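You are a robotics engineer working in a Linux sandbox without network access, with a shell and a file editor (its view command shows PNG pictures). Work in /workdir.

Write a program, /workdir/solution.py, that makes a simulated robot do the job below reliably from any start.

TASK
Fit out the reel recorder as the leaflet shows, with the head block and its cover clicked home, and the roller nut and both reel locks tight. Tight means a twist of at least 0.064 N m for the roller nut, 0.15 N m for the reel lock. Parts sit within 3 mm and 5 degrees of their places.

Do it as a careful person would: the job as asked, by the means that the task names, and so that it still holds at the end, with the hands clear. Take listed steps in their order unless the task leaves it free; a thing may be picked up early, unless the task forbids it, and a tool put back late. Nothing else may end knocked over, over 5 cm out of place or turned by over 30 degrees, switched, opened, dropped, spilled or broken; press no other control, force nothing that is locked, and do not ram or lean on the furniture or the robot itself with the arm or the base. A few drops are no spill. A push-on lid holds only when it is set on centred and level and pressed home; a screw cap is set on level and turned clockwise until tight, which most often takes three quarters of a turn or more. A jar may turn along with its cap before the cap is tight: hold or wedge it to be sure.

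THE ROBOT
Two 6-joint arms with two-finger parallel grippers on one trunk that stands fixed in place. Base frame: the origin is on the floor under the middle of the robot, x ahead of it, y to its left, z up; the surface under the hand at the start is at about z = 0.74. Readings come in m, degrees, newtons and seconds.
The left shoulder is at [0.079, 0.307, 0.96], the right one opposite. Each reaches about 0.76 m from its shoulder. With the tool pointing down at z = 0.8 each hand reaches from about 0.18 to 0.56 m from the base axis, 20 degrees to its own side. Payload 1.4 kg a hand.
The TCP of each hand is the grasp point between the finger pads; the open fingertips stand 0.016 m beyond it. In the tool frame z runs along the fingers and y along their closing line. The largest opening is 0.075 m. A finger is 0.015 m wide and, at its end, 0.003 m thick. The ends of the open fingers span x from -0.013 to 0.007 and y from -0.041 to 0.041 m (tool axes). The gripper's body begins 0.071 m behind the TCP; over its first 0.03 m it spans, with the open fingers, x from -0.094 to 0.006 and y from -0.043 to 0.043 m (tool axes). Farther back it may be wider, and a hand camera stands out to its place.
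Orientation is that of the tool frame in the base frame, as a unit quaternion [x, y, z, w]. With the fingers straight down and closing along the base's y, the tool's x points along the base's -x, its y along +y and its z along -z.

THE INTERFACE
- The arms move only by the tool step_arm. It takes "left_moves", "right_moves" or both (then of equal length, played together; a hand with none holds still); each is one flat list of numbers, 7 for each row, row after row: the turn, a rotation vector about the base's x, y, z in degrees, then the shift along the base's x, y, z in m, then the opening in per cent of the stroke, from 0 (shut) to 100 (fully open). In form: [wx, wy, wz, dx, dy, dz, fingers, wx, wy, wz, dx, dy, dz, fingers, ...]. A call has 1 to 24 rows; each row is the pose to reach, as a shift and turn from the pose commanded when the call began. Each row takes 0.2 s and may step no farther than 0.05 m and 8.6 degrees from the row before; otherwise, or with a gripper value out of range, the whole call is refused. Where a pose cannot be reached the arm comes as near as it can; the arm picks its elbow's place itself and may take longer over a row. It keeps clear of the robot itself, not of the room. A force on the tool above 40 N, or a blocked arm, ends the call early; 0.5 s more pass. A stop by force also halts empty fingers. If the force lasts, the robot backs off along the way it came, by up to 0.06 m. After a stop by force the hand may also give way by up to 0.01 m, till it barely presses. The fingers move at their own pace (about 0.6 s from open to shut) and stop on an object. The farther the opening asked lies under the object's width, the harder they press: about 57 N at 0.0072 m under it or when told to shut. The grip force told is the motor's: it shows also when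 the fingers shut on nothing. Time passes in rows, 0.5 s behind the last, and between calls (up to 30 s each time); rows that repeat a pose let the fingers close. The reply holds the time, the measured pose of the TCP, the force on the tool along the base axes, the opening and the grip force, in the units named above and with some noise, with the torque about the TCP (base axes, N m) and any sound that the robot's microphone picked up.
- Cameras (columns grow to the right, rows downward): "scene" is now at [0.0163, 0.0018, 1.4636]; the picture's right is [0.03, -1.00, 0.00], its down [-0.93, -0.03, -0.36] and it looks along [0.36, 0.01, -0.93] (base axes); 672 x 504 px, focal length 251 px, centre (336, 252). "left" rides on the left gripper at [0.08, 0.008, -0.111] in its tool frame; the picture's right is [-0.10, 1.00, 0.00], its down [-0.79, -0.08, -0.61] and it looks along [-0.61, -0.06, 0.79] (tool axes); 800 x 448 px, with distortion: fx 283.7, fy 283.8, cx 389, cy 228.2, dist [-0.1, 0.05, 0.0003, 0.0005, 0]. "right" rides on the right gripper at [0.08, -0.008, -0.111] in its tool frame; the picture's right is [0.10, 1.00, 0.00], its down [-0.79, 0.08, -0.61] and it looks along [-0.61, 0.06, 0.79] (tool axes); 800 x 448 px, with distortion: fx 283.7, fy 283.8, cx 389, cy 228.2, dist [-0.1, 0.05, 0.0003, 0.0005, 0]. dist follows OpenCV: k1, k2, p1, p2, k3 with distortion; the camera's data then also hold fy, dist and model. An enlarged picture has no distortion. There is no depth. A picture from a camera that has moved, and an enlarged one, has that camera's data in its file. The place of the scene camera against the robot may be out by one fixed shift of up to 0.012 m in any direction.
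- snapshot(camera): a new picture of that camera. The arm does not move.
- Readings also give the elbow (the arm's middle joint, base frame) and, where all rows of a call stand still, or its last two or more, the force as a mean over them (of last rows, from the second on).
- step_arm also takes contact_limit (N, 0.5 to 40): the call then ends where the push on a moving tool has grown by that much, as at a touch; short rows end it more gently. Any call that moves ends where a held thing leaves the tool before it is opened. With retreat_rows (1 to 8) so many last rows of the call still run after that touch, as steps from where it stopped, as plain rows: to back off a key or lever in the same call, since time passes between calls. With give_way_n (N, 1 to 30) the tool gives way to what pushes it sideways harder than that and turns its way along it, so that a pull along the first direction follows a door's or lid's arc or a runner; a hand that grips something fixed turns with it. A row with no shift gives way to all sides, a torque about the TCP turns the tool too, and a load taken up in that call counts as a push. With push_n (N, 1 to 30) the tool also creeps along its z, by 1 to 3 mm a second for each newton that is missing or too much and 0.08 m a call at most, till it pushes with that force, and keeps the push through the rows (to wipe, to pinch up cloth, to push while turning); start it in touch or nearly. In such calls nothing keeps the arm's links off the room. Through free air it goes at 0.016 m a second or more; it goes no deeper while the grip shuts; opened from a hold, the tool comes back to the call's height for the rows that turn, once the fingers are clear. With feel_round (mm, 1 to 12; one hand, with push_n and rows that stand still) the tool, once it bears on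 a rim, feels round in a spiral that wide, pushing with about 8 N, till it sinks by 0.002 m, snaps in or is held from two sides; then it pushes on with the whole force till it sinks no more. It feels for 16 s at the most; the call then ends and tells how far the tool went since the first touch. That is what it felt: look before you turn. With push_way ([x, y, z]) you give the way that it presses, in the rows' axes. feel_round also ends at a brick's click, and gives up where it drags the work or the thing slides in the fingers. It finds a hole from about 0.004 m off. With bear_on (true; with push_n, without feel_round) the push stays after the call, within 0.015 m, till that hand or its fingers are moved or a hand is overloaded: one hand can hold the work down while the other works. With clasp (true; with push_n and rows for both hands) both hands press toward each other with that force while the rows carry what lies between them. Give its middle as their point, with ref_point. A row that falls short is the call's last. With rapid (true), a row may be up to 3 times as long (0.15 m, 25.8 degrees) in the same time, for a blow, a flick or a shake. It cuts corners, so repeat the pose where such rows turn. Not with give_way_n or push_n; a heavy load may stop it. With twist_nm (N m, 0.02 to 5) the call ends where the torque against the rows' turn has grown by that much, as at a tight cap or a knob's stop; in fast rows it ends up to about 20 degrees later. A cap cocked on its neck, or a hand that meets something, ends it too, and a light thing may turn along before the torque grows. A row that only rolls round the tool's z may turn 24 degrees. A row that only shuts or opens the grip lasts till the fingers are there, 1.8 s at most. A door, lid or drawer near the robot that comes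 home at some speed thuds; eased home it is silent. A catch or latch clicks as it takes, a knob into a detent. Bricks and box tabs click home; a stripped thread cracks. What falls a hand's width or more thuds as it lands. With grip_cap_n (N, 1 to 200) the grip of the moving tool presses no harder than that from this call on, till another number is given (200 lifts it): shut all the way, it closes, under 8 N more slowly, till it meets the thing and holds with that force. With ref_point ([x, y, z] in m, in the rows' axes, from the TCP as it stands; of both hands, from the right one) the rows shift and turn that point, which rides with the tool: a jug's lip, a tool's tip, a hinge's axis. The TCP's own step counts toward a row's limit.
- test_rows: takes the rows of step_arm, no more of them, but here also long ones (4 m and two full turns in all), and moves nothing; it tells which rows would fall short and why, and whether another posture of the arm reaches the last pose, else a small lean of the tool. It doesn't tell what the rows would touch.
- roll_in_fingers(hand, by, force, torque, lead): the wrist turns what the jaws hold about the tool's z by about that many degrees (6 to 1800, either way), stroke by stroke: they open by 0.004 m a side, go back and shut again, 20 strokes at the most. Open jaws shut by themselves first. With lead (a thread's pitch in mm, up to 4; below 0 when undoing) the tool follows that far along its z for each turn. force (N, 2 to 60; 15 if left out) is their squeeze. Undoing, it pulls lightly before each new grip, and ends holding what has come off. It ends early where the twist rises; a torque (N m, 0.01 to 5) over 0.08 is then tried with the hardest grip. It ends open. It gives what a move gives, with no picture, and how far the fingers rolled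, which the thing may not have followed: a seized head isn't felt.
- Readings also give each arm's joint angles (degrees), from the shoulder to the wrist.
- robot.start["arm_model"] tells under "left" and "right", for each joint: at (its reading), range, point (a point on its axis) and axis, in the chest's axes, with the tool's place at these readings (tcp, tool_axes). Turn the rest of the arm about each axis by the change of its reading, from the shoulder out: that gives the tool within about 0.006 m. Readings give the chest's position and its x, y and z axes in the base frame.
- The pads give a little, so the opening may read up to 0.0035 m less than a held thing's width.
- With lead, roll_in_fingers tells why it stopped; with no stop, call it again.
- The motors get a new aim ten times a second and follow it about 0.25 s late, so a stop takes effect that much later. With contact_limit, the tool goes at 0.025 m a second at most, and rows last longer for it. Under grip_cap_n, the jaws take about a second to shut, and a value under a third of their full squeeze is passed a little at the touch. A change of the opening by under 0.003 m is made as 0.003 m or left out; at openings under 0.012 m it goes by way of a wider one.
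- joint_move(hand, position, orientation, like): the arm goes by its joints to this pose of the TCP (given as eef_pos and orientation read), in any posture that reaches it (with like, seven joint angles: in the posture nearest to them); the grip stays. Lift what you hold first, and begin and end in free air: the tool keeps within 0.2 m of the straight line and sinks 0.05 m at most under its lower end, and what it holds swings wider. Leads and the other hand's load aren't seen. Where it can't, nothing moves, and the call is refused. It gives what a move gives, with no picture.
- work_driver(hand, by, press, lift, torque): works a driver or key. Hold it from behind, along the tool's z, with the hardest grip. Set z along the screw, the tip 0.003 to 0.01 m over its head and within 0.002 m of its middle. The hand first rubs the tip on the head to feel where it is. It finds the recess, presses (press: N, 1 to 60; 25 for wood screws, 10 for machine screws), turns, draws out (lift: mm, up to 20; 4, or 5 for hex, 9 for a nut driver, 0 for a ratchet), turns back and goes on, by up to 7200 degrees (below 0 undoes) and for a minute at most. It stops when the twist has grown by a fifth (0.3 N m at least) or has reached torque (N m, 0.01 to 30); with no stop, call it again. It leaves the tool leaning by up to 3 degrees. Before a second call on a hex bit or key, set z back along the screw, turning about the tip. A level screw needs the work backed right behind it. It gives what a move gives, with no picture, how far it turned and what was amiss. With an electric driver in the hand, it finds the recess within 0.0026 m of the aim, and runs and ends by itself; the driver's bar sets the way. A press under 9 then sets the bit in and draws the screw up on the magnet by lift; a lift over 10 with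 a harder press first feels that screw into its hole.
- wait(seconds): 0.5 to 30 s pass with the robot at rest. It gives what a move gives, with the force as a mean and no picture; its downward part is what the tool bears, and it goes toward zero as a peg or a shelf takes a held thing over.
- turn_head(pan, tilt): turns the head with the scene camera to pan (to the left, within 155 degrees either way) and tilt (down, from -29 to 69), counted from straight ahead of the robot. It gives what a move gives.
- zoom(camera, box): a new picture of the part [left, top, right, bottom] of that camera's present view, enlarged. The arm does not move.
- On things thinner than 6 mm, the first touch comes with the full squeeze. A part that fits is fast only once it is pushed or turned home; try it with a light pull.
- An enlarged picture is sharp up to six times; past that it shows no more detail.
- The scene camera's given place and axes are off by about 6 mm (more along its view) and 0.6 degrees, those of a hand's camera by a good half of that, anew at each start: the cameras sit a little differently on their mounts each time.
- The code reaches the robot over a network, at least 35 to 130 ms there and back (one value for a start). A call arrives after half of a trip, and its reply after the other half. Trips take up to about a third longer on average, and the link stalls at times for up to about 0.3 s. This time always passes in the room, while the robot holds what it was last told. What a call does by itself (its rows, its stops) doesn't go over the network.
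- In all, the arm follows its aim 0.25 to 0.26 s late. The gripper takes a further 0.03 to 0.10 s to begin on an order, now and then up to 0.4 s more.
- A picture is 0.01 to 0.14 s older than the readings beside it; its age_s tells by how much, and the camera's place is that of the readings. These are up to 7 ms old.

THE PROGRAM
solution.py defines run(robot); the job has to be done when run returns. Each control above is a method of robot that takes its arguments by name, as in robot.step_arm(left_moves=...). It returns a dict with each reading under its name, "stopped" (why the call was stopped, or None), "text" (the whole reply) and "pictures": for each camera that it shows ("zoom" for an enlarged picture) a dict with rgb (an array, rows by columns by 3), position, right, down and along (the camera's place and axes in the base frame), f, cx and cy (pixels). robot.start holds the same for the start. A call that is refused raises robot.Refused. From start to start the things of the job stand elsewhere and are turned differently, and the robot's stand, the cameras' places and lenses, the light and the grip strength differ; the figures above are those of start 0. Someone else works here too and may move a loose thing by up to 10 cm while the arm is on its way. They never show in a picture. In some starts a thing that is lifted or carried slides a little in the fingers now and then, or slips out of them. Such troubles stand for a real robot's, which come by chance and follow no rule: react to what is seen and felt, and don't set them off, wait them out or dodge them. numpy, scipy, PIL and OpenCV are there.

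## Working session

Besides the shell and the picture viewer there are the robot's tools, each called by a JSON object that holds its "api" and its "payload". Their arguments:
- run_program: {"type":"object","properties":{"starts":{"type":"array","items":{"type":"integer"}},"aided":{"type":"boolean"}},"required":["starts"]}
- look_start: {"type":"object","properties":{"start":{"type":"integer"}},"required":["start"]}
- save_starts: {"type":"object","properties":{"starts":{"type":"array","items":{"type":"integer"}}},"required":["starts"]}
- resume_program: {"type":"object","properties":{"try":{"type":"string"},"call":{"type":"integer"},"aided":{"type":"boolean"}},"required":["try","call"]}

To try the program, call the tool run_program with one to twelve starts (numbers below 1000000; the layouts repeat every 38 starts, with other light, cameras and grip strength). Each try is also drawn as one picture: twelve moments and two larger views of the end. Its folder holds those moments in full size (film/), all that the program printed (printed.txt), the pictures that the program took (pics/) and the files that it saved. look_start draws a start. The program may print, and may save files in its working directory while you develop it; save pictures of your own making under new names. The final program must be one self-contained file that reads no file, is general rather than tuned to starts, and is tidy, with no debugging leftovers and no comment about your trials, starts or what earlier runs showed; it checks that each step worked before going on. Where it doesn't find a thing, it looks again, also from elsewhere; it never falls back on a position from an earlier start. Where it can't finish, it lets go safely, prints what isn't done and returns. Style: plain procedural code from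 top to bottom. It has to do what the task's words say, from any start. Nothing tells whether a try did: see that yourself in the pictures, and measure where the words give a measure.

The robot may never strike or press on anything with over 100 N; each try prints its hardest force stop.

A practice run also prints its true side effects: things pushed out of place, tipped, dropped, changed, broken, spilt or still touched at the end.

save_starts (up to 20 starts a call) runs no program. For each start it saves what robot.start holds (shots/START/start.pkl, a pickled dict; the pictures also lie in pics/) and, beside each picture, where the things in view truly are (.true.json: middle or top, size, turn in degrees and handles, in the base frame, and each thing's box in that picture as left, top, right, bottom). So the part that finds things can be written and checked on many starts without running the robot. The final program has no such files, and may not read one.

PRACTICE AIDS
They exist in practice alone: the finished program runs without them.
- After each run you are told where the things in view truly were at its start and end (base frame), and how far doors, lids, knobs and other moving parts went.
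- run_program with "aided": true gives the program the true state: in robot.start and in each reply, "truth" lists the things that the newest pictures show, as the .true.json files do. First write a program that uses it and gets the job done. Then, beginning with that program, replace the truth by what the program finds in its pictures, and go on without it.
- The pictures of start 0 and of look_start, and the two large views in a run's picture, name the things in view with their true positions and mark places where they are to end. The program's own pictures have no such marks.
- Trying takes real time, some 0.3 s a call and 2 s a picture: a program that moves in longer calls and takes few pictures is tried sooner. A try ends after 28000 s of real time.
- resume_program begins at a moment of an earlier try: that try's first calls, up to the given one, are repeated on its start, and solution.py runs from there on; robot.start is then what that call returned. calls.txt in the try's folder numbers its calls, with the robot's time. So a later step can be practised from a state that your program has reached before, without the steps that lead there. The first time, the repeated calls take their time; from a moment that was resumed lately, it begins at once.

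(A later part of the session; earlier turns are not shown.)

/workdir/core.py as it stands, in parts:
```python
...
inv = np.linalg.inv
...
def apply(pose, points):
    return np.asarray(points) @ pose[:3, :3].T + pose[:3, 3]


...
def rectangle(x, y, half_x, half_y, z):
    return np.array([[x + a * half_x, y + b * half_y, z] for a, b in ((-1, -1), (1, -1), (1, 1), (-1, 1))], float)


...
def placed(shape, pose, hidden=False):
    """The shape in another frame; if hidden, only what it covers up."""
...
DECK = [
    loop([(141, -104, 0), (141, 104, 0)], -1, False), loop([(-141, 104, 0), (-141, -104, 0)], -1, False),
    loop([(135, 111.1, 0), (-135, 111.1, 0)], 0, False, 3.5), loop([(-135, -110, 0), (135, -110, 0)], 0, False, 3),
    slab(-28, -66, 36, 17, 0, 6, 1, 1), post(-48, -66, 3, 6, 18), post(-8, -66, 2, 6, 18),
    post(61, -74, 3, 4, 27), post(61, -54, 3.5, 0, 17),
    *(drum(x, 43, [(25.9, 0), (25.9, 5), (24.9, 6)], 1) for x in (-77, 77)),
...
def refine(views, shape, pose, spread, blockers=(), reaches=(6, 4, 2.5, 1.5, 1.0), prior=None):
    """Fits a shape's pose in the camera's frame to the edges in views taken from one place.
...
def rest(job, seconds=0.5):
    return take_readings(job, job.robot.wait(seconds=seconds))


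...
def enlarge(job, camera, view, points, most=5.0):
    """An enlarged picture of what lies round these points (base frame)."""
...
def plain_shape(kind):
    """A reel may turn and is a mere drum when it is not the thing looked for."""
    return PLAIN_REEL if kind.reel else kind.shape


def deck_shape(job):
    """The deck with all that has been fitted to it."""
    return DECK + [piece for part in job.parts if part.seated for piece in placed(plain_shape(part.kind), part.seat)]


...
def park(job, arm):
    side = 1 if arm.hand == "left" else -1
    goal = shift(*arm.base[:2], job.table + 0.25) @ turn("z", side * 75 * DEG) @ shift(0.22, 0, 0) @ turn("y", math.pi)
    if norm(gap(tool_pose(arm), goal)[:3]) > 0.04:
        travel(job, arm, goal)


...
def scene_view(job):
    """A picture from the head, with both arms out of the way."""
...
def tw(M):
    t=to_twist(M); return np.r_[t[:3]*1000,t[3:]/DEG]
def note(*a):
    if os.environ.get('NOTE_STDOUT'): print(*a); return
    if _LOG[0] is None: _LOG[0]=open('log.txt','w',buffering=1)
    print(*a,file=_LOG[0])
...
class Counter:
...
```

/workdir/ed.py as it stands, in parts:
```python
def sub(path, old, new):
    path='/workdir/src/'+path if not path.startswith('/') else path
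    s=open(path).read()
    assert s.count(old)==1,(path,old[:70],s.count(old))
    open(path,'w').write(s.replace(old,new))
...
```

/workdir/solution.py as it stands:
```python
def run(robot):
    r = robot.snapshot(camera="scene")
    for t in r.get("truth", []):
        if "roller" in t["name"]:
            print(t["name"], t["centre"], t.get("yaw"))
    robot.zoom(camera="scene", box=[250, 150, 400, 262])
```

View /workdir/tmp/m.png

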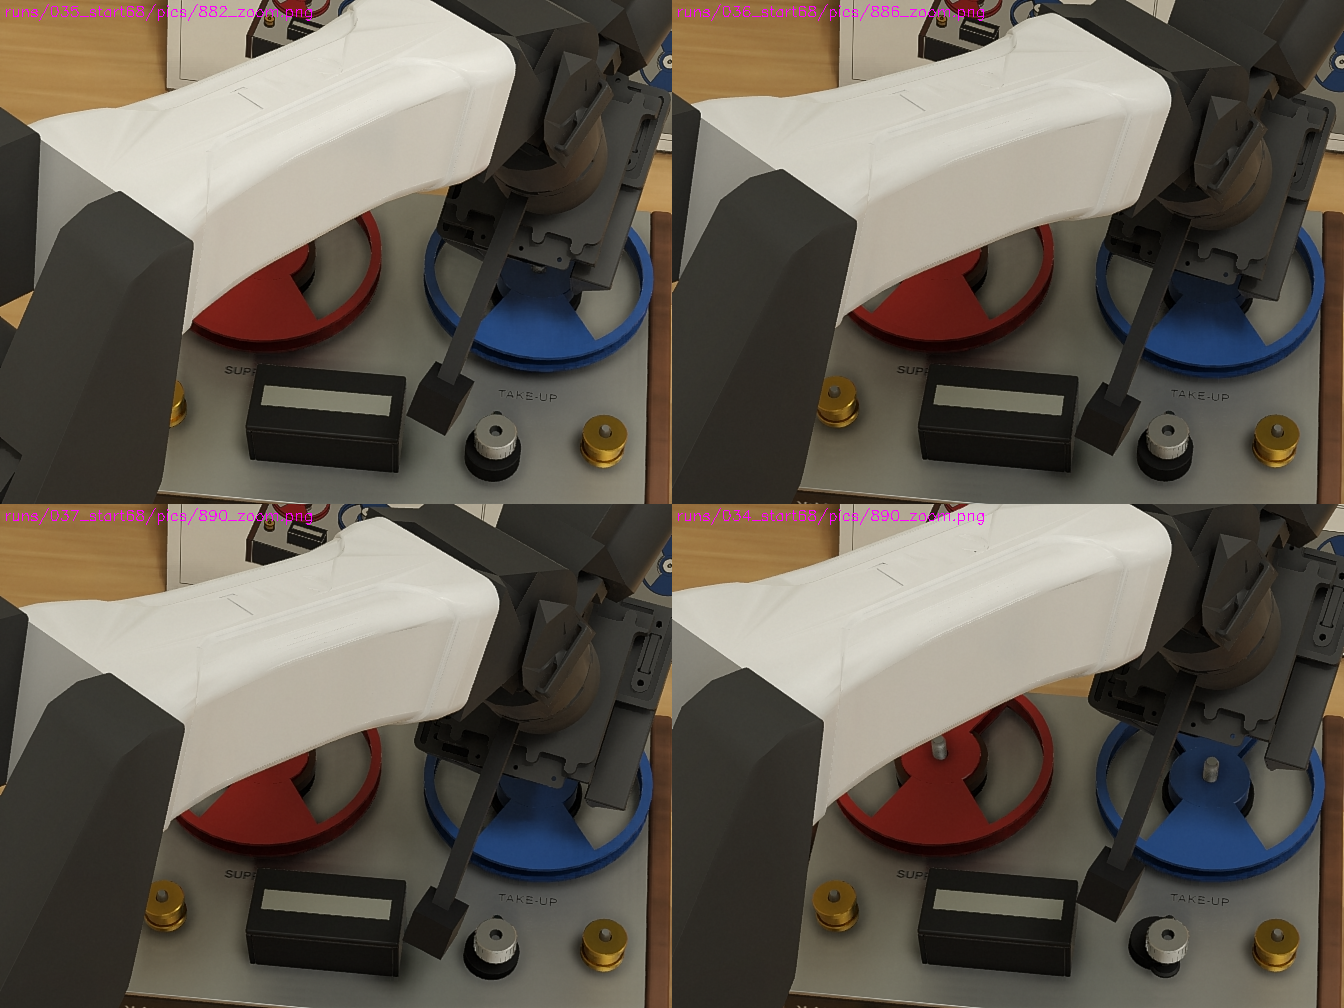

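```bash
cd /workdir && cp solution_031.py solution.py && cat src/h_survey.py; sed -n 1,200p src/c_vision.py
```

```text
# ---------------------------------------------------------------- finding things on the table

def recorder_body(job):
    return placed([slab(0, 0, 153, 111, -70, 1)], job.recorder, True)


def furniture(job):
    """What hides parts of the table."""
    card = LEAFLET[0].points / MM
    return (recorder_body(job) + placed(deck_shape(job), job.recorder, True)
            + placed([solid([card - [0, 3, 0], card + [0, 8, 0]])], job.leaflet, True))


def top_view(job, views, cell=0.002):
    """The table from straight above, pieced together from views taken at one place."""
    ticks = np.meshgrid(np.arange(0.12, 0.9, cell), np.arange(-0.7, 0.84, cell), indexing="ij")
    points = np.stack([*ticks, np.full(ticks[0].shape, job.table + 0.016)], -1)
    seen = apply(inv(views[0].pose), points).astype(np.float32)
    rgb, shown = np.zeros(points.shape, np.float32), np.zeros(ticks[0].shape, bool)
    for view in views:
        spots = pixels(view, seen)
        inside = (spots > 1).all(-1) & (spots < view.size - 2).all(-1) & (norm(seen[..., :2], axis=-1) < 2 * seen[..., 2])
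        rgb[inside], shown = colours_at(view.rgb, spots)[inside], shown | inside
    wood = rgb[shown & (rgb[..., 0] > 1.4 * rgb[..., 2]) & (rgb[..., 1] > 1.15 * rgb[..., 2]) & (rgb[..., 0] > 90)]
    table = np.median(wood if len(wood) else rgb.reshape(-1, 3), 0)
    return SimpleNamespace(views=views, eye=views[0].pose[:3, 3], points=points, rgb=rgb, shown=shown, cell=cell, table=table)


def at_height(top, points, height):
    """Where the rays from the eye through these points reach a height."""
    rays = points - top.eye
    return top.eye + rays * ((height - top.eye[2]) / rays[..., 2:])


def patches(top, colour, radius, height, count, weight=1.0):
    """The places at this height where patches of this colour and size show best."""
    match = (likeness(top.rgb, top.table, colour) * top.shown).astype(np.float32)
    sigma = radius / top.cell
    score = (cv2.GaussianBlur(match, (0, 0), 0.6 * sigma) - cv2.GaussianBlur(match, (0, 0), 1.2 * sigma)) * weight
    peaks = np.flatnonzero((score >= cv2.dilate(score, np.ones((2 * int(sigma) + 1,) * 2, np.uint8))) & (score > 0.02))
    return at_height(top, top.points.reshape(-1, 3)[peaks[np.argsort(-score.ravel()[peaks])[:count]]], height)


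def sharpest(views, place):
    """Of the enlarged views, the one that has a place nearest to its middle; else the plain one."""
    off_middle = [np.abs(pixels(view, apply(inv(view.pose), place)) / view.size - 0.5).max() for view in views[1:]]
    return views[np.argmin([0.47] + off_middle)]


def find_recorder(job, view):
    """Fits the deck where it last stood, or else to each pair of dark discs that could be its turntables."""
    shape, into = deck_shape(job), inv(view.pose)

    def best_of(seeds):
        fits = [refine([view], shape, seed, [0.01, 0.01, 0.008, 0.01, 0.01, 0.05], (), (6, 4, 3, 2.5, 2, 1.5, 1)) for seed in seeds]
        note("recorder", [round(fit.share, 2) for fit in fits])  # DEV
        return max((fit for fit in fits if fit.share > 0.6), key=lambda fit: fit.share, default=None)

    if job.recorder is not None:
        guess = into @ job.recorder
        best = best_of([guess]) or best_of(scan(view, shape, guess, 0.12, 0.004, np.arange(-30, 31, 3) * DEG, keep=6))
    else:
        discs = patches(top_view(job, [view]), BLACK, 0.028, job.table + DECK_HEIGHT + 0.006, 14)[:, :2]
        best = best_of(into @ upright(*(one + two) / 2, job.table + DECK_HEIGHT, math.atan2(*(two - one)[::-1])) @ shift(0, -0.043, 0)
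                       for one, two in itertools.permutations(discs, 2) if abs(norm(two - one) - 0.154) < 0.012)
    return best and view.pose @ best.pose


def find_leaflet(job, view):
    """The card that leans behind the recorder: the middle of its lower edge."""
    into = inv(view.pose)
    guess = into @ upright(job.recorder[0, 3] + 0.24, job.recorder[1, 3], job.table, -90 * DEG)
    fits = [refine([view], LEAFLET, seed, [0.02, 0.02, 0.003, 0.01, 0.005, 0.06], placed(recorder_body(job), into), (6, 4, 3, 2, 1.5))
            for seed in scan(view, LEAFLET, guess, 0.24, 0.008, np.arange(-12, 13, 3) * DEG, keep=6)]
    best = max(fits, key=lambda fit: fit.share)
    note("leaflet", [round(fit.share, 2) for fit in fits])  # DEV
    pose = view.pose @ best.pose
    return upright(*pose[:2, 3], job.table, heading(pose)) if best.share > 0.45 else None


def find_parts(job, top, kind, blockers, on_deck):
    """What may be parts of one kind on the table or on the deck, as (sureness, kind, pose)."""
    radius, into, level = math.sqrt(kind.half.prod()), inv(top.views[0].pose), job.table + DECK_HEIGHT * on_deck
    blockers = placed(furniture(job), into) + list(blockers)
    if on_deck:
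        ground = (np.abs(apply(inv(job.recorder), at_height(top, top.points, level + kind.height))[..., :2]) < (0.153, 0.111)).all(-1)
    else:
        ground = cv2.GaussianBlur((likeness(top.rgb, top.table, WOOD) > 0.2).astype(np.float32), (0, 0), (radius + 0.01) / top.cell)
    places = patches(top, kind.colour, radius, level + kind.height, 14, ground)
    found = []
    for place in places[~covered(apply(into, places), np.zeros(3), blockers)][:5]:
        view, yaws = sharpest(top.views, place), np.arange(0, kind.period or 1e-9, 6 * DEG)
        fit = fit_part(view, kind, into @ upright(*place[:2], level), [0.01, 0.01, 0.004, 0.01, 0.01, 0.06], blockers, 0.004 + radius / 2, yaws)
        match = likeness(top_colour(view, kind, fit.pose), top.table, kind.colour)
        pose = view.pose @ fit.pose
        foot = at_height(top, pose[:3, 3], level)
        in_vain = sum(norm(lead - foot[:2]) < 0.02 for lead in job.false_leads)
        found.append((fit.share * match ** 0.25 * min(1, fit.count / 25) * 0.8 ** in_vain, kind, upright(*foot, heading(pose))))
    return found


def assign(job, top, parts, blockers=(), on_deck=False):
    """Gives each of these parts the surest find of its kind that lies on no other part."""
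    finds = [find for name in {part.name for part in parts} for find in find_parts(job, top, KINDS[name], blockers, on_deck)]
    for part in parts:
        part.pose = None
    for sureness, kind, pose in sorted(finds, key=lambda find: -find[0]):
        taken = any(norm((other.pose - pose)[:2, 3]) < 0.8 * (other.kind.half.min() + kind.half.min())
                    for other in job.parts if other.pose is not None and not other.seated)
        part = next((part for part in parts if part.kind is kind and part.pose is None), None)
        if part and sureness > 0.5 and not taken:
            part.pose = pose
            note("found", part.name, round(sureness, 2), tw(pose)[[0, 1, 2, 5]])  # DEV


def scene_view(job):
    """A picture from the head, with both arms out of the way."""
    for arm in job.arms:
        park(job, arm)
    view = prepare(job.robot.snapshot(camera="scene")["pictures"]["scene"])
    view.pose = job.scene_fix @ view.pose
    return view


def aim_head(job, pan, tilt):
    take_readings(job, job.robot.turn_head(pan=pan, tilt=tilt))


def survey_furniture(job):
    """Finds the recorder and the leaflet."""
    for pose in HEAD_POSES:
        aim_head(job, *pose)
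        view = scene_view(job)
        seen = find_recorder(job, view)
        if seen is not None:
            job.recorder = upright(*seen[:2, 3], job.table + DECK_HEIGHT, heading(seen))
            level = shift(0, 0, job.recorder[2, 3] - seen[2, 3])
            job.scene_fix, view.pose = level @ job.scene_fix, level @ view.pose
            job.leaflet = find_leaflet(job, view)
            if job.leaflet is not None:
                return True
    return False


def survey_parts(job, parts):
    view = scene_view(job)
    tiles = [enlarge(job, "scene", view, rectangle(x, y, 0.125, 0.19, job.table)) for x in (0.26, 0.48, 0.7) for y in (-0.44, -0.1, 0.24, 0.58)]
    assign(job, top_view(job, [view] + tiles), parts)


def loose_parts(job):
    return [part for part in job.parts if not part.seated and all(arm.held is not part for arm in job.arms)]


def lookout(job, arm, bearing_angle, distance, height, roll=0.0, pitch=0.0):
    """A picture from a hand that is held this far out from its arm's foot."""
    make_room(job, arm)
    travel(job, arm, upright(*arm.base[:2], job.table + height, bearing_angle) @ shift(distance, 0, 0) @ turn("z", roll) @ turn("y", math.pi - pitch))
    rest(job)
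    return look(job, arm)


def find_again(job, part):
    """Looks over the whole table for all loose parts; then with the hands' cameras, also behind the recorder; then on the deck."""
    survey_parts(job, loose_parts(job))
    for arm, angle in itertools.product(job.arms, (0, 25, 50, -30)):
        if part.pose is None:
            view = lookout(job, arm, angle * DEG * (1 if arm.hand == "right" else -1), 0.43, 0.22, pitch=10 * DEG)
            assign(job, top_view(job, [view]), [other for other in loose_parts(job) if other.pose is None], view.hand)
    if part.pose is None:
        view = scene_view(job)
        deck = enlarge(job, "scene", view, apply(job.recorder, rectangle(0, 0, 0.153, 0.111, 0)))
        assign(job, top_view(job, [view, deck]), [part], on_deck=True)
    return part.pose is not None


def calibrate_arms(job):
    """Shows the deck to each hand from several sides; all that the head has seen then moves with the recorder."""
    before = job.recorder
    job.surveyed, job.sightings, job.calibration[:3] = np.array([*before[:2, 3], heading(before)]), [], 0
    for arm in job.arms:
        toward = job.recorder[:2, 3] - arm.base[:2]
        for nearer, roll, pitch in ((0, 0, 0), (0.06, 60, 0), (0, -50, 10), (0.03, 0, 25), (0.08, 0, 10), (0.03, 30, 10), (0.03, -25, 0)):
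            if sum(sighting[0] is arm for sighting in job.sightings) < 4:
                view = lookout(job, arm, math.atan2(toward[1], toward[0]), min(norm(toward) - 0.03, 0.42) - nearer, 0.18, roll * DEG, pitch * DEG)
                if not arm.held:
                    fit_mount(arm, view)
                    view.pose = tool_pose(arm) @ arm.mount
                fit = sight_deck(job, view, 0.035, held_blockers(arm))
                if fit:
                    calibrate(job, arm, view, fit)
        note("CALIB", arm.hand, arm.offsets / DEG, arm.sag * 1000, round(arm.mount_share, 2), tw(job.recorder))  # DEV
    change = job.recorder @ inv(before)
    job.scene_fix, job.leaflet = change @ job.scene_fix, change @ job.leaflet
    return all(any(sighting[0] is arm for sighting in job.sightings) for arm in job.arms)


def follow_recorder(job):
    """Looks from the head whether the recorder has been moved, and if so measures it anew."""
    seen = find_recorder(job, scene_view(job))
    if seen is not None and (norm((seen - job.recorder)[:2, 3]) > 0.006 or abs(wrap(heading(seen) - heading(job.recorder))) > 2 * DEG):
        job.recorder = upright(*seen[:2, 3], job.table + DECK_HEIGHT, heading(seen))
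        calibrate_arms(job)


# ---------------------------------------------------------------- pictures

def prepare(picture):
    """A picture with its camera's pose and its colours on a scale that light does not change."""
    axes = np.array([picture["right"], picture["down"], picture["along"]], float).T
    rgb = np.asarray(picture["rgb"], np.float32)
    return SimpleNamespace(
        pose=frame(Rotation.from_matrix(axes).as_matrix(), picture["position"]),
        focal=np.array([picture["f"], picture.get("fy", picture["f"])]),
        centre=np.array([picture["cx"], picture["cy"]]) - 0.5, dist=picture.get("dist"),
        size=np.array(rgb.shape[1::-1]), rgb=cv2.GaussianBlur(rgb, (0, 0), 0.8))


def pixels(view, points):
    """Where points, given in the camera's frame, show in the picture."""
    flat = points[..., :2] / np.maximum(points[..., 2:], 0.005)
    if view.dist is not None:
        k1, k2, p1, p2 = view.dist[:4]
        x, y = flat[..., 0], flat[..., 1]
        r2 = x * x + y * y
        scale = 1 + k1 * r2 + k2 * r2 * r2
        flat = np.stack([x * scale + 2 * p1 * x * y + p2 * (r2 + 2 * x * x),
                         y * scale + p1 * (r2 + 2 * y * y) + 2 * p2 * x * y], -1)
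    return flat * view.focal + view.centre


def colours_at(image, spots):
    spots = np.asarray(spots, np.float32)
    return cv2.remap(image, spots[..., 0], spots[..., 1], cv2.INTER_LINEAR, borderMode=cv2.BORDER_REPLICATE)


def covered(points, eye, shape):
    """Which points lie behind a solid of the shape, seen from the eye."""
    hidden = np.zeros(len(points), bool)
    rays = points - eye
    reach = 1 - 0.6 * MM / norm(rays, axis=1)
    for piece in shape:
        if piece.planes is None:
            continue
        rate = rays @ piece.planes[:, :3].T
        height = piece.planes[:, :3] @ eye + piece.planes[:, 3] + 0.1 * MM
        crossing = -height / np.where(np.abs(rate) < 1e-12, 1e-12, rate)
        enters = np.where(rate < 0, crossing, 0).max(1)
        leaves = np.where(rate >= 0, crossing, 9).min(1)
        hidden |= enters < np.minimum(leaves, reach)
    return hidden


def silhouette(points):
    """Which corners of a convex solid, given in the camera's frame, lie on its outline."""
    ahead = points.mean(0) / norm(points.mean(0))
    right = np.cross([0, 1, 0], ahead)
    flat = np.c_[points @ right, points @ np.cross(ahead, right)] / np.maximum(points @ ahead, 0.001)[:, None]
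    return cv2.convexHull((flat * 1000).astype(np.float32), clockwise=True, returnPoints=False).ravel()


def outline(view, shape, pose, blockers=(), spacing=4.0):
    """Points on the visible edges of a shape, with their pixels and outward normals.

    The pose leads from the shape's frame to the camera's; blockers are in the camera's frame.
    """
    eye = inv(pose)[:3, 3]
    starts, ends, dark = [], [], []
    for piece in shape:
        ring, seen = piece.points, apply(pose, piece.points)
        if piece.dark is None or seen[:, 2].max() < 0.03:
            continue
        if piece.planes is not None:
            ring = ring[silhouette(seen)]
        elif np.cross(ring[1] - ring[0], eye - ring[0])[2] < 0:
            ring = ring - [0, 0, piece.lip]
        count = len(ring) - (not piece.closed)
        starts.append(ring[:count])
        ends.append(np.roll(ring, -1, 0)[:count])
        dark.append(np.full(count, piece.dark))
    if not starts:
        return SimpleNamespace(points=np.zeros((0, 3)), spots=np.zeros((0, 2)), normals=np.zeros((0, 2)), dark=np.zeros(0))
    starts, ends, dark = np.vstack(starts), np.vstack(ends), np.concatenate(dark)
    depth = np.maximum(norm((starts + ends) / 2 - eye, axis=1), 0.08)
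    total = np.r_[0, np.cumsum(norm(ends - starts, axis=1) * view.focal[0] / depth)]
    marks = np.arange(spacing / 2, total[-1], spacing)
    index = np.searchsorted(total, marks) - 1
    runs = (ends - starts)[index]
    points = starts[index] + runs * ((marks - total[index]) / np.diff(total)[index])[:, None]
    seen = apply(pose, points)
    spots = pixels(view, seen)
    along = pixels(view, apply(pose, points + runs * 0.001)) - spots
    normals = np.c_[-along[:, 1], along[:, 0]] / (norm(along, axis=1)[:, None] + 1e-12)
    keep = (seen[:, 2] > 0.03) & (spots > 3).all(1) & (spots < view.size - 4).all(1)
    keep[keep] = ~covered(points[keep], eye, shape) & ~covered(seen[keep], np.zeros(3), blockers)
    return SimpleNamespace(points=points[keep], spots=spots[keep], normals=normals[keep], dark=dark[index][keep])


def edge_strength(inner, outer, dark):
    """How much two colours differ, in the sense that is expected."""
    change = (outer - inner) / ((outer + inner) / 2 + 25)
    level = (outer.min(-1) - inner.min(-1)) / ((outer.min(-1) + inner.min(-1)) / 2 + 25)
    tint = change - change.mean(-1, keepdims=True)
    either = np.sqrt((change ** 2).mean(-1) + 3 * (tint ** 2).mean(-1))
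    return np.where(dark == 0, either, level * dark)


def find_edges(view, edge, reach):
    """For each outline point: the offset along its normal to the best edge, and its strength."""
    steps = np.arange(-math.ceil(reach) - 2, math.ceil(reach) + 2.1, 0.5)
    lines = edge.spots[:, None] + edge.normals[:, None] * steps[None, :, None]
    sideways = edge.normals[:, None, ::-1] * [1, -1]
    profile = sum(colours_at(view.rgb, lines + k * sideways) for k in (-1, 0, 1)) / 3
    inner, outer, steps = profile[:, :-4], profile[:, 4:], steps[2:-2]
    strength = edge_strength(inner, outer, edge.dark[:, None])
    slope = np.where(edge.dark[:, None] == 0, norm(outer - inner, axis=2), (outer.min(2) - inner.min(2)) * edge.dark[:, None])
    peak = (slope[:, 1:-1] >= slope[:, :-2]) & (slope[:, 1:-1] > slope[:, 2:])
    merit = np.tanh(strength[:, 1:-1] / 0.25) * np.exp(-0.7 * (steps[1:-1] / reach) ** 2) * peak
    best = merit.argmax(1) + 1
    rows = np.arange(len(best))
    before, here, after = (slope[rows, best + k] for k in (-1, 0, 1))
    fine = np.clip(0.5 * (before - after) / np.minimum(before - 2 * here + after, -1e-6), -1, 1)
    return steps[best] + 0.5 * fine, np.where(merit.max(1) > 0, strength[rows, best], 0)


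def refine(views, shape, pose, spread, blockers=(), reaches=(6, 4, 2.5, 1.5, 1.0), prior=None):
    """Fits a shape's pose in the camera's frame to the edges in views taken from one place.

    Spread is how far (shift, turn; in the shape's axes) it may lie from the prior; reaches are
    the search lengths in thousandths of a radian times four, about one plain pixel each.
    """
    prior = pose if prior is None else prior
    nudges = [from_twist(1e-5 * unit) for unit in np.eye(6)]
    share = count = 0
    information = np.diag(1 / np.square(spread))
    for reach in reaches:
        found = []
        for view in views:
            edge = outline(view, shape, pose, blockers)
            if len(edge.points):
                span = max(1.5, reach * view.focal[0] / 284)
                offsets, strength = find_edges(view, edge, span)
                goals = edge.spots + edge.normals * offsets[:, None]
                found.append((view, edge, goals, np.tanh(strength / 0.15) * (strength > 0.04), span))
        if not found:
            return SimpleNamespace(pose=pose, share=0.0, count=0, doubt=np.array(spread))
        for _ in range(4):
            information = np.diag(1 / np.square(spread))
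            pull = -information @ to_twist(inv(prior) @ pose)
            good = count = 0
            for view, edge, goals, trust, span in found:
                misses = [((goals - pixels(view, apply(pose @ nudge, edge.points))) * edge.normals).sum(1)
                          for nudge in [np.eye(4)] + nudges]
                slopes = (misses[0][:, None] - np.array(misses[1:]).T) / 1e-5
                width = max(0.6, span / 3)
                weights = trust / (1 + (misses[0] / width) ** 2) ** 2 / (2 * width) ** 2
                information = information + slopes.T @ (slopes * weights[:, None])
                pull = pull + slopes.T @ (weights * misses[0])
                good += ((np.abs(misses[0]) < 0.8 + view.focal[0] / 1200) & (trust > 0)).sum()
                count += len(trust)
            pose = pose @ from_twist(np.linalg.solve(information, pull))
        share = good / count
    return SimpleNamespace(pose=pose, share=share, count=count, doubt=np.sqrt(np.diag(inv(information))))


def scan(view, shape, pose, reach, step, yaws=(0.0,), blockers=(), keep=3):
    """Slides and turns a shape in its own plane; gives the poses whose outline fits best."""
    ticks = np.arange(-reach, reach + step / 2, step)
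    grid = np.stack([*np.meshgrid(ticks, ticks), np.zeros((len(ticks),) * 2)], -1).reshape(-1, 3)
    half = max(1.0, 0.7 * step * view.focal[0] / norm(pose[:3, 3]))
    smooth = cv2.GaussianBlur(view.rgb, (0, 0), 0.6 * half)
    results = []
    for yaw in yaws:
        turned = pose @ turn("z", yaw)
        edge = outline(view, shape, turned, blockers, 2.0)
        if len(edge.points) < 8:
            continue
        pick = np.linspace(0, len(edge.points) - 1, min(120, len(edge.points))).astype(int)
        spots = pixels(view, apply(turned, edge.points[pick])[None] + (grid @ pose[:3, :3].T)[:, None])
        reach_out = edge.normals[pick] * half
        strength = edge_strength(colours_at(smooth, spots - reach_out), colours_at(smooth, spots + reach_out), edge.dark[pick])
        inside = (spots > 0).all(2) & (spots < view.size).all(2)
        score = (np.tanh(strength / 0.3) * inside).mean(1).reshape(len(ticks), -1).astype(np.float32)
        peaks = np.flatnonzero(score >= cv2.dilate(score, np.ones((5, 5), np.uint8)))
        for index in peaks[np.argsort(-score.ravel()[peaks])[:keep]]:
            results.append((score.ravel()[index], pose @ shift(*grid[index]) @ turn("z", yaw)))
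    results.sort(key=lambda result: -result[0])
    return [result[1] for result in results[:keep]]
```

```bash
cd /workdir && python3 - <<'E'
from ed import *
import ed
print(open('ed.py').read()); print(open('build.py').read())
E
tail -3 runs/033_start68/calls.txt; tail -3 runs/033_start44/calls.txt; ls runs/033_start44 | grep job
```

```text
def sub(path, old, new):
    path='/workdir/src/'+path if not path.startswith('/') else path
    s=open(path).read()
    assert s.count(old)==1,(path,old[:70],s.count(old))
    open(path,'w').write(s.replace(old,new))
def between(path, a, b, new):
    path='/workdir/src/'+path if not path.startswith('/') else path
    s=open(path).read(); i=s.index(a); j=s.index(b,i) if b else len(s)
    open(path,'w').write(s[:i]+new+s[j:])
A,B,C,D,E,F,G,H,I,J='a_geometry.py b_shapes.py c_vision.py d_arm.py e_motion.py f_looking.py g_planning.py h_survey.py i_handling.py j_job.py'.split()

import glob,sys,re
src=''.join(open(f).read() for f in sorted(glob.glob('/workdir/src/*.py')))
dev=src+open('/workdir/devlib.txt').read()
open('/workdir/core.py','w').write(dev)
mode=sys.argv[1] if len(sys.argv)>1 else ''
if mode=='dev': open('/workdir/solution.py','w').write(dev)
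if mode=='final': open('/workdir/solution.py','w').write(''.join(l for l in src.splitlines(True) if not l.rstrip().endswith('# DEV')))

1363 2392.3 s zoom
1364 2396.7 s step_arm
1365 2400.1 s step_arm
882 1582.5 s zoom
883 1587.0 s step_arm
884 1591.0 s step_arm
job_158.pkl
job_210.pkl
job_266.pkl
job_328.pkl
job_474.pkl
job_535.pkl
job_592.pkl
job_736.pkl
job_882.pkl
job_90.pkl
```

```bash
cd /workdir && python3 - <<'E'
from ed import *
s=open('src/h_survey.py').read()
s=s.rstrip('\n')+'''


def inspect_deck(job):
    """Looks from the head whether the fitted parts are all still on their seats; one that is not counts as undone."""
    view = scene_view(job)
    close = enlarge(job, "scene", view, apply(job.recorder, rectangle(0, 0, 0.153, 0.111, 0)))
    deck = refine([close], deck_shape(job), inv(view.pose) @ job.recorder, [0.01, 0.01, 0.008, 0.01, 0.01, 0.05], (), (6, 4, 2.5, 1.5, 1, 0.6))
    note("INSPECT deck", round(deck.share, 2), deck.count)  # DEV
    for part in job.parts:
        if part.done and deck.share > 0.5:
            others = placed(deck_shape(job, part), deck.pose, True)
            fit = refine([close], plain_shape(part.kind), deck.pose @ part.seat, [0.001] * 3 + [0.01] * 3, others, (1, 0.6, 0.4))
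            note("INSPECT", part.name, round(fit.share, 2), fit.count, tw(inv(deck.pose @ part.seat) @ fit.pose))  # DEV
            part.done = fit.share > 0.35 or fit.count < 12
'''
open('src/h_survey.py','w').write(s)
sub(F,'''def deck_shape(job):
    """The deck with all that has been fitted to it."""
    return DECK + [piece for part in job.parts if part.seated for piece''','''def deck_shape(job, but=None):
    """The deck with all that has been fitted to it."""
    return DECK + [piece for part in job.parts if part.seated and part is not but for piece''')
sub(J,'''        park(job, arm)
    undone''','''        park(job, arm)
    if any(part.done for part in job.parts):
        inspect_deck(job)
    undone''')
E
python3 build.py && cat > tmp/probe.txt <<'E'

def run(robot):
    robot = Counter(robot)
    job = SimpleNamespace(**pickle.loads(bytes.fromhex(STATE)))
    job.robot = robot
    rest(job)
    for arm in job.arms:
        arm.aim = arm.angles.copy()
    os.environ['NOTE_STDOUT'] = '1'
    inspect_deck(job)
    print([part.name for part in job.parts if not part.done])
E
mk(){ python3 - "$1" <<'E'
import sys
open('/workdir/solution.py','w').write(open('/workdir/core.py').read()+"\nSTATE='"+open(sys.argv[1],'rb').read().hex()+"'\n"+open('/workdir/tmp/probe.txt').read())
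E
}; mk runs/033_start68/job_1363.pkl; ls -la solution.py
```

```text
-rw-r--r-- 1 agent agent 223764 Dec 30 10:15 solution.py
```

{"api": "resume_program", "payload": {"try": "033_start68", "call": 1365}}

```text
start 68: the program ran to its end; ended at 2404 s after 3 calls; force stops 0; side effects: none; picture: runs/038_start68/film.png
truly, at the start (base frame, m): reel recorder middle [0.525, 0.063, 0.79], turned -89.0 degrees; guide roller middle [0.376, 0.159, 0.748], turned 24.0 degrees; guide roller middle [0.736, -0.326, 0.748], turned -29.0 degrees; rubber pinch roller middle [0.703, 0.477, 0.746], turned -38.0 degrees; red tape reel middle [0.535, -0.173, 0.746], turned 180.0 degrees; empty blue reel middle [0.605, 0.322, 0.746], turned -93.0 degrees; head block middle [0.388, 0.315, 0.749], turned -42.0 degrees; head cover middle [0.482, -0.298, 0.756], turned 21.0 degrees; roller nut middle [0.523, -0.416, 0.747], turned -98.0 degrees; reel lock middle [0.466, 0.345, 0.749], turned -15.0 degrees; reel lock middle [0.374, -0.131, 0.749], turned -149.0 degrees
truly, at the end (base frame, m): reel recorder middle [0.526, 0.063, 0.79], turned -89.0 degrees; guide roller middle [0.462, 0.179, 0.822], turned -46.0 degrees; guide roller middle [0.465, -0.054, 0.822], turned 65.0 degrees; rubber pinch roller middle [0.481, 0.023, 0.824], turned -38.0 degrees; red tape reel middle [0.566, 0.14, 0.822], turned -72.0 degrees; empty blue reel middle [0.569, -0.012, 0.822], turned -34.0 degrees; head cover middle [0.459, 0.09, 0.826], turned 91.0 degrees; roller nut middle [0.452, 0.002, 0.833], turned -53.0 degrees; reel lock middle [0.566, 0.14, 0.837], turned -39.0 degrees; reel lock middle [0.569, -0.012, 0.837], turned -146.0 degrees
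  pic 1 (call 2) snapshot {'camera': 'scene'}
  pic 2 (call 3) zoom {'camera': 'scene', 'box': [267, 177, 401, 278]}
INSPECT deck 0.96 2035
INSPECT guide roller 0.91 127 [-0.03  0.19  0.23 -0.01 -0.05 -0.01]
INSPECT guide roller 0.94 127 [ 0.38  0.62 -0.08 -0.12  0.08  0.01]
INSPECT head block 0.0 0 [ 0.  0.  0.  0.  0. -0.]
INSPECT head cover 1.0 245 [ 0.03 -0.06  0.09  0.46  0.24 -0.21]
INSPECT pinch roller 0.24 46 [ 0.3   0.04 -0.01 -0.    0.01 -0.  ]
INSPECT roller nut 0.98 90 [ 0.39  0.06  0.06 -0.04  0.01  0.  ]
INSPECT red reel 1.0 400 [ 0.13  0.   -0.35 -0.19 -0.24 -0.01]
INSPECT blue reel 1.0 405 [ 0.04 -0.41 -0.45 -0.13 -0.25  0.02]
INSPECT reel lock 0.98 119 [-0.28 -0.43  0.54 -0.25 -0.13 -0.  ]
INSPECT reel lock 0.98 121 [ 0.03 -0.11  0.35 -0.18  0.24  0.  ]
['pinch roller']
```

```bash
cd /workdir && python3 - <<'E'
from ed import *
sub(H,'fit.share > 0.35 or fit.count < 12','fit.share > 0.5 or fit.count < 12')
E
python3 build.py final; for s in 113 26 57; do echo == $s; grep -n "PLAN\|left the tool\|thud\|STEP" runs/033_start$s/log.txt | cut -c1-330 | grep -B1 -A2 "left the\|thud"; done; echo; grep -n "PLAN" runs/033_start113/log.txt; grep -n "PLAN red" -A32 runs/033_start26/log.txt | grep -v "settle\|pic" | head -30 | cut -c1-170
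```

```text
== 113
69:PLAN guide roller right 18 3.3 False call 44
89:[59 t95 r send15] p [ 436.6  -490.63  913.05] lag [ 39.91  14.22 -22.32  10.94  -4.41 -13.78] F [-0.9, 0.3, -0.8] op 0.0  heard: thud stopped in row 6 (right hand): the held thing left the tool; the commanded pose is now the measured one
117:PLAN guide roller right 18 3.3 False call 78
212:STEP guide roller True call 133 t 183.7 cpu 30
== 26
1071:PLAN blue reel left 36 13.9 False call 640
1096:[657 t1106 l send5] p [526.29 235.6  784.64] lag [-0.06 -1.79 -0.74  0.99 -0.01 -0.02] F [-0.4, 0.3, -1.0] op 17.8  stopped in row 5 (left hand): the held thing left the tool; the commanded pose is now the measured one
1118:PLAN blue reel left 30 15.4 False call 676
1499:STEP blue reel True call 862 t 1393.9 cpu 220
== 57
71:PLAN guide roller left 42 13.3 True call 45
97:[63 t118 l send18] p [586.66 616.79 927.95] lag [ 11.4  -20.12  72.8  -39.78  25.4   32.38] F [-13.1, -6.0, -1.7] op 0.4  stopped in row 6 (left hand): the held thing left the tool; the commanded pose is now the measured one
126:PLAN guide roller left 42 13.3 True call 83
156:PLAN guide roller left 0 1.3 False call 107

69:PLAN guide roller right 18 3.3 False call 44
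117:PLAN guide roller right 18 3.3 False call 78
242:PLAN guide roller left 12 21.0 True call 152
287:PLAN guide roller left 12 25.2 True call 181
321:PLAN guide roller left 18 3.4 False call 207
423:PLAN head block left 0 2.3 False call 263
531:PLAN head cover right 18 3.8 False call 323
561:PLAN head cover right 30 9.0 False call 342
669:PLAN pinch roller left 6 2.3 False call 403
759:PLAN roller nut right 0 1.6 False call 456
982:PLAN red reel right 24 7.0 False call 602
1092:PLAN blue reel left 24 6.0 False call 663
1217:PLAN reel lock left 24 7.2 False call 732
1461:PLAN reel lock right 6 2.8 False call 886
897:PLAN red reel right None 17.6 True call 542
898-[543 t916 r send4] p [ 372.38 -100.26  886.91] lag [-0.09 -1.06 -0.49  0.07 -0.04  0.12] F [-1.2, -1.9, -2.7] op 0.0 {'grip_cap_n': 10} 
899-travel right 0.17 0 0.01 [-2.03 67.   43.38 25.47 -4.43 84.83]
900-[544 t920 r send21] p [ 545.87 -157.07  886.63] lag [-0.28  1.23 -0.85 -1.55 -0.73  2.38] F [-11.8, -3.6, -1.5] op 0.0  
901-[545 t925 r send20] p [ 718.71 -268.31  802.36] lag [-0.18  1.45  0.4  -0.76 -0.71  0.48] F [-3.0, -1.1, 2.6] op 0.0  
904-  lying red reel [np.float64(0.93)] 270 match 0.0 [-5.17 -1.95  1.79 -0.46  0.39 -0.84] z 0.7418
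905-[549 t929 r send6] p [ 720.48 -270.49  778.54] lag [-0.37  1.48  0.65 -1.55 -0.72  0.66] F [0.6, -0.6, 2.4] op 0.0  
908-  lying red reel [np.float64(0.85)] 315 match 0.0 [-0.49  0.31  0.44 -0.28  0.51 -0.47] z 0.7422
909-[553 t933 r send4] p [ 720.9  -270.79  772.47] lag [-0.37  1.81 -1.03 -1.52 -0.89  0.47] F [-10.7, 0.7, 3.3] op 0.0  
911-[554 t934 r send5] p [ 721.81 -270.39  773.87] lag [-0.07 -0.07 -0.15 -0.93  0.64  0.03] F [2.9, -0.1, 0.6] op 0.0  
913-[555 t936 r send8] p [ 722.19 -270.57  760.9 ] lag [-0.34  1.9  -0.63 -1.08 -0.41 -0.61] F [-12.8, 1.9, 4.8] op 0.0  
914-[556 t941 r send22] p [ 641.08 -290.44  762.47] lag [-0.54 -1.24  0.82  2.5   0.6  -0.64] F [7.1, 0.4, -1.3] op 0.0  
915-[557 t946 r send22] p [ 538.94 -313.24  759.24] lag [-0.49 -1.51  0.9  -0.46  0.35 -0.46] F [9.1, -0.5, -1.3] op 0.0  
916-[558 t949 r send9] p [ 542.04 -310.46  808.94] lag [ 0.05 -1.39 -1.32  0.81  0.13  0.44] F [-0.1, 0.0, -3.2] op 0.0  
919-  lying red reel [np.float64(0.99)] 321 match 0.42 [-4.64  4.18  0.37  0.01  0.87 35.52] z 0.7404
920:PLAN red reel right 24 7.0 False call 561
921-travel right 0 0 0.005 [ -4.96  58.18  43.56  61.41 -19.22 -45.98]
922-[562 t957 r send24] p [ 586.   -321.72  808.81] lag [ 0.29  1.54 -1.49  0.72 -0.69 -0.74] F [-12.6, 0.8, 0.2] op 68.8  
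925-  lying red reel [np.float64(0.94)] 348 match 0.84 [ 1.62 -1.97 -0.84 -0.31  0.09  0.17] z 0.7395
926-[566 t961 r send5] p [ 588.87 -317.63  775.52] lag [ 0.1   1.5   0.77 -0.83 -0.66 -0.09] F [-0.2, -1.0, 2.4] op 68.8  
930-  lying red reel [np.float64(0.82)] 593 match 0.64 [-0.03  0.14  0.41 -0.33  0.11 -0.39] z 0.7399
931-[570 t965 r send5] p [ 588.06 -320.61  760.78] lag [-0.19  1.44  0.78 -0.98  0.57  0.66] F [0.8, -0.1, 4.3] op 68.8  
933-[571 t967 r send6] p [ 588.45 -319.81  761.39] lag [-0.09  0.09 -0.04  0.07  0.01  0.02] F [0.7, -0.7, -0.5] op 52.2 {'grip_cap_n': 30} 
934-[571 t967 r gripped0] p [ 588.45 -319.81  761.39] lag [-0.09  0.09 -0.04  0.07  0.01  0.02] F [0.7, -0.7, -0.5] op 52.2  
935-[572 t969 r send5] p [ 586.56 -318.93  781.31] lag [-0.08 -2.01 -1.34  0.98 -0.01 -0.02] F [-1.3, 1.4, -3.5] op 52.2  
938-  held 0.68 594 [ 0.11  2.07  0.2  -0.76  0.12  0.58]
939-travel right 0.17 0 0.01 [40.03 61.46 19.85 79.97 13.24 38.  ]
940-[576 t978 r send20] p [479.91  41.72 882.96] lag [-0.06  0.02  0.98 -2.01  0.86  0.75] F [-7.9, -7.6, -1.7] op 52.2  
943-  held 0.69 576 [-0.   -0.13  0.08 -0.2   0.01 -0.19]
944-  deck 1.0 121 [ 1.89  3.27  2.62  0.17  0.65 -0.26] [0.26 0.67 0.35 0.24 0.18 0.34]
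```

View /workdir/runs/033_start113/film.png

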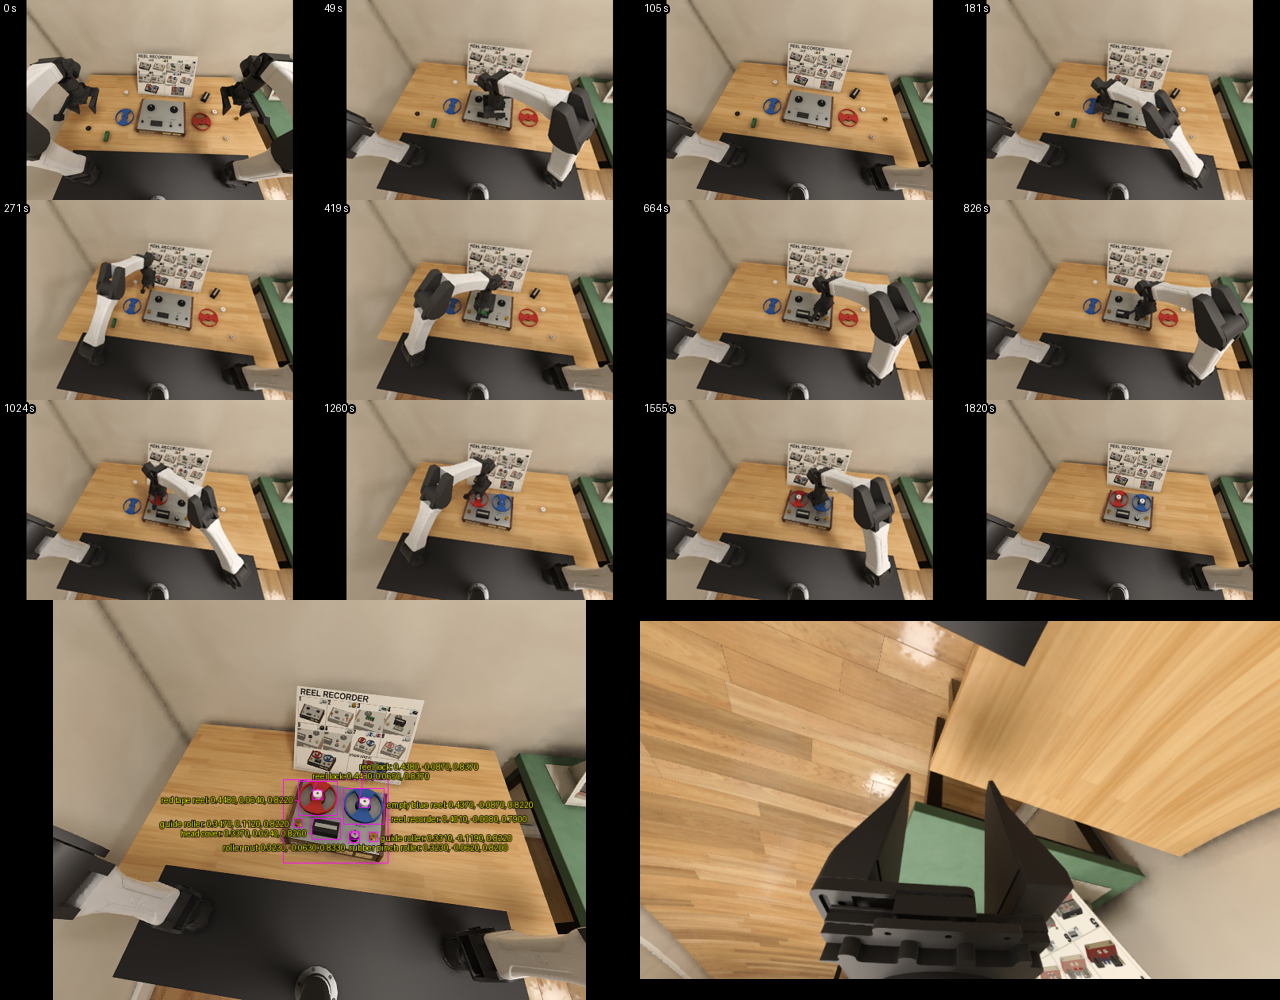

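```bash
cd /workdir && python3 build.py final && python3 -c "import solution" && wc -l solution.py && grep -n "DEV\|note(\|trace(\|open(\|pickle\|truth" solution.py; python3 - <<'E'
import ast,re
s=open('solution.py').read(); t=ast.parse(s)
names=[n.name for n in t.body if isinstance(n,ast.FunctionDef)]+[x.id for n in t.body if isinstance(n,ast.Assign) for tg in n.targets for x in ast.walk(tg) if isinstance(x,ast.Name)]
print('unused',[n for n in names if len(re.findall(r'\b'+n+r'\b',s))<2])
print('longest',max(map(len,s.split('\n'))))
E
python3 -m pyflakes solution.py 2>&1 | head; ls runs | sed 's/.*start//' | sort -n | uniq | tr '\n' ' '; head -40 solution.py; cp solution.py solution_039.py; rm -rf src_039; cp -r src src_039
```

```text
1885 solution.py
unused []
longest 155
python3.13: No module named pyflakes
0 3 8 9 10 13 14 16 20 21 22 23 24 25 26 27 28 29 30 31 32 33 34 35 36 37 38 39 40 41 42 43 44 45 46 47 48 49 50 51 52 53 54 55 56 57 64 68 70 71 75 76 77 78 79 80 81 82 83 84 85 86 87 88 90 91 92 93 95 102 113 115 116 119 120 124 128 129 132 133 134 137 138 import itertools
import math
import re
from types import SimpleNamespace

import cv2
import numpy as np
from scipy.optimize import least_squares
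from scipy.spatial import ConvexHull
from scipy.spatial.transform import Rotation

MM = 0.001
DEG = math.pi / 180
HANDS = ("left", "right")
JOINT_AXES = (2, 1, 1, 1, 0, 2)
JOINT_SCATTER = np.array([0.13, 0.2, 0.25, 0.17, 0.13, 0.13]) * DEG
JOINT_STIFFNESS = np.array([80, 80, 80, 20, 10, 10])
STROKE = 0.075
LEAST_BEND = 10 * DEG
RELAY_COST = 7.0
DRAG_COST = 8.0
HIDDEN_COST = 15.0
HOVER = 0.004
GIVE = 0.00015
BLOCKED = 0.007
TABLE_HEIGHT = 0.74
HEAD_POSES = ((7, 58), (-8, 62), (22, 55), (7, 48), (7, 68))
inv = np.linalg.inv
norm = np.linalg.norm


# ---------------------------------------------------------------- poses (4 x 4)

def frame(rotation=None, place=None):
    pose = np.eye(4)
    if rotation is not None:
        pose[:3, :3] = rotation
    if place is not None:
        pose[:3, 3] = place
    return pose
```

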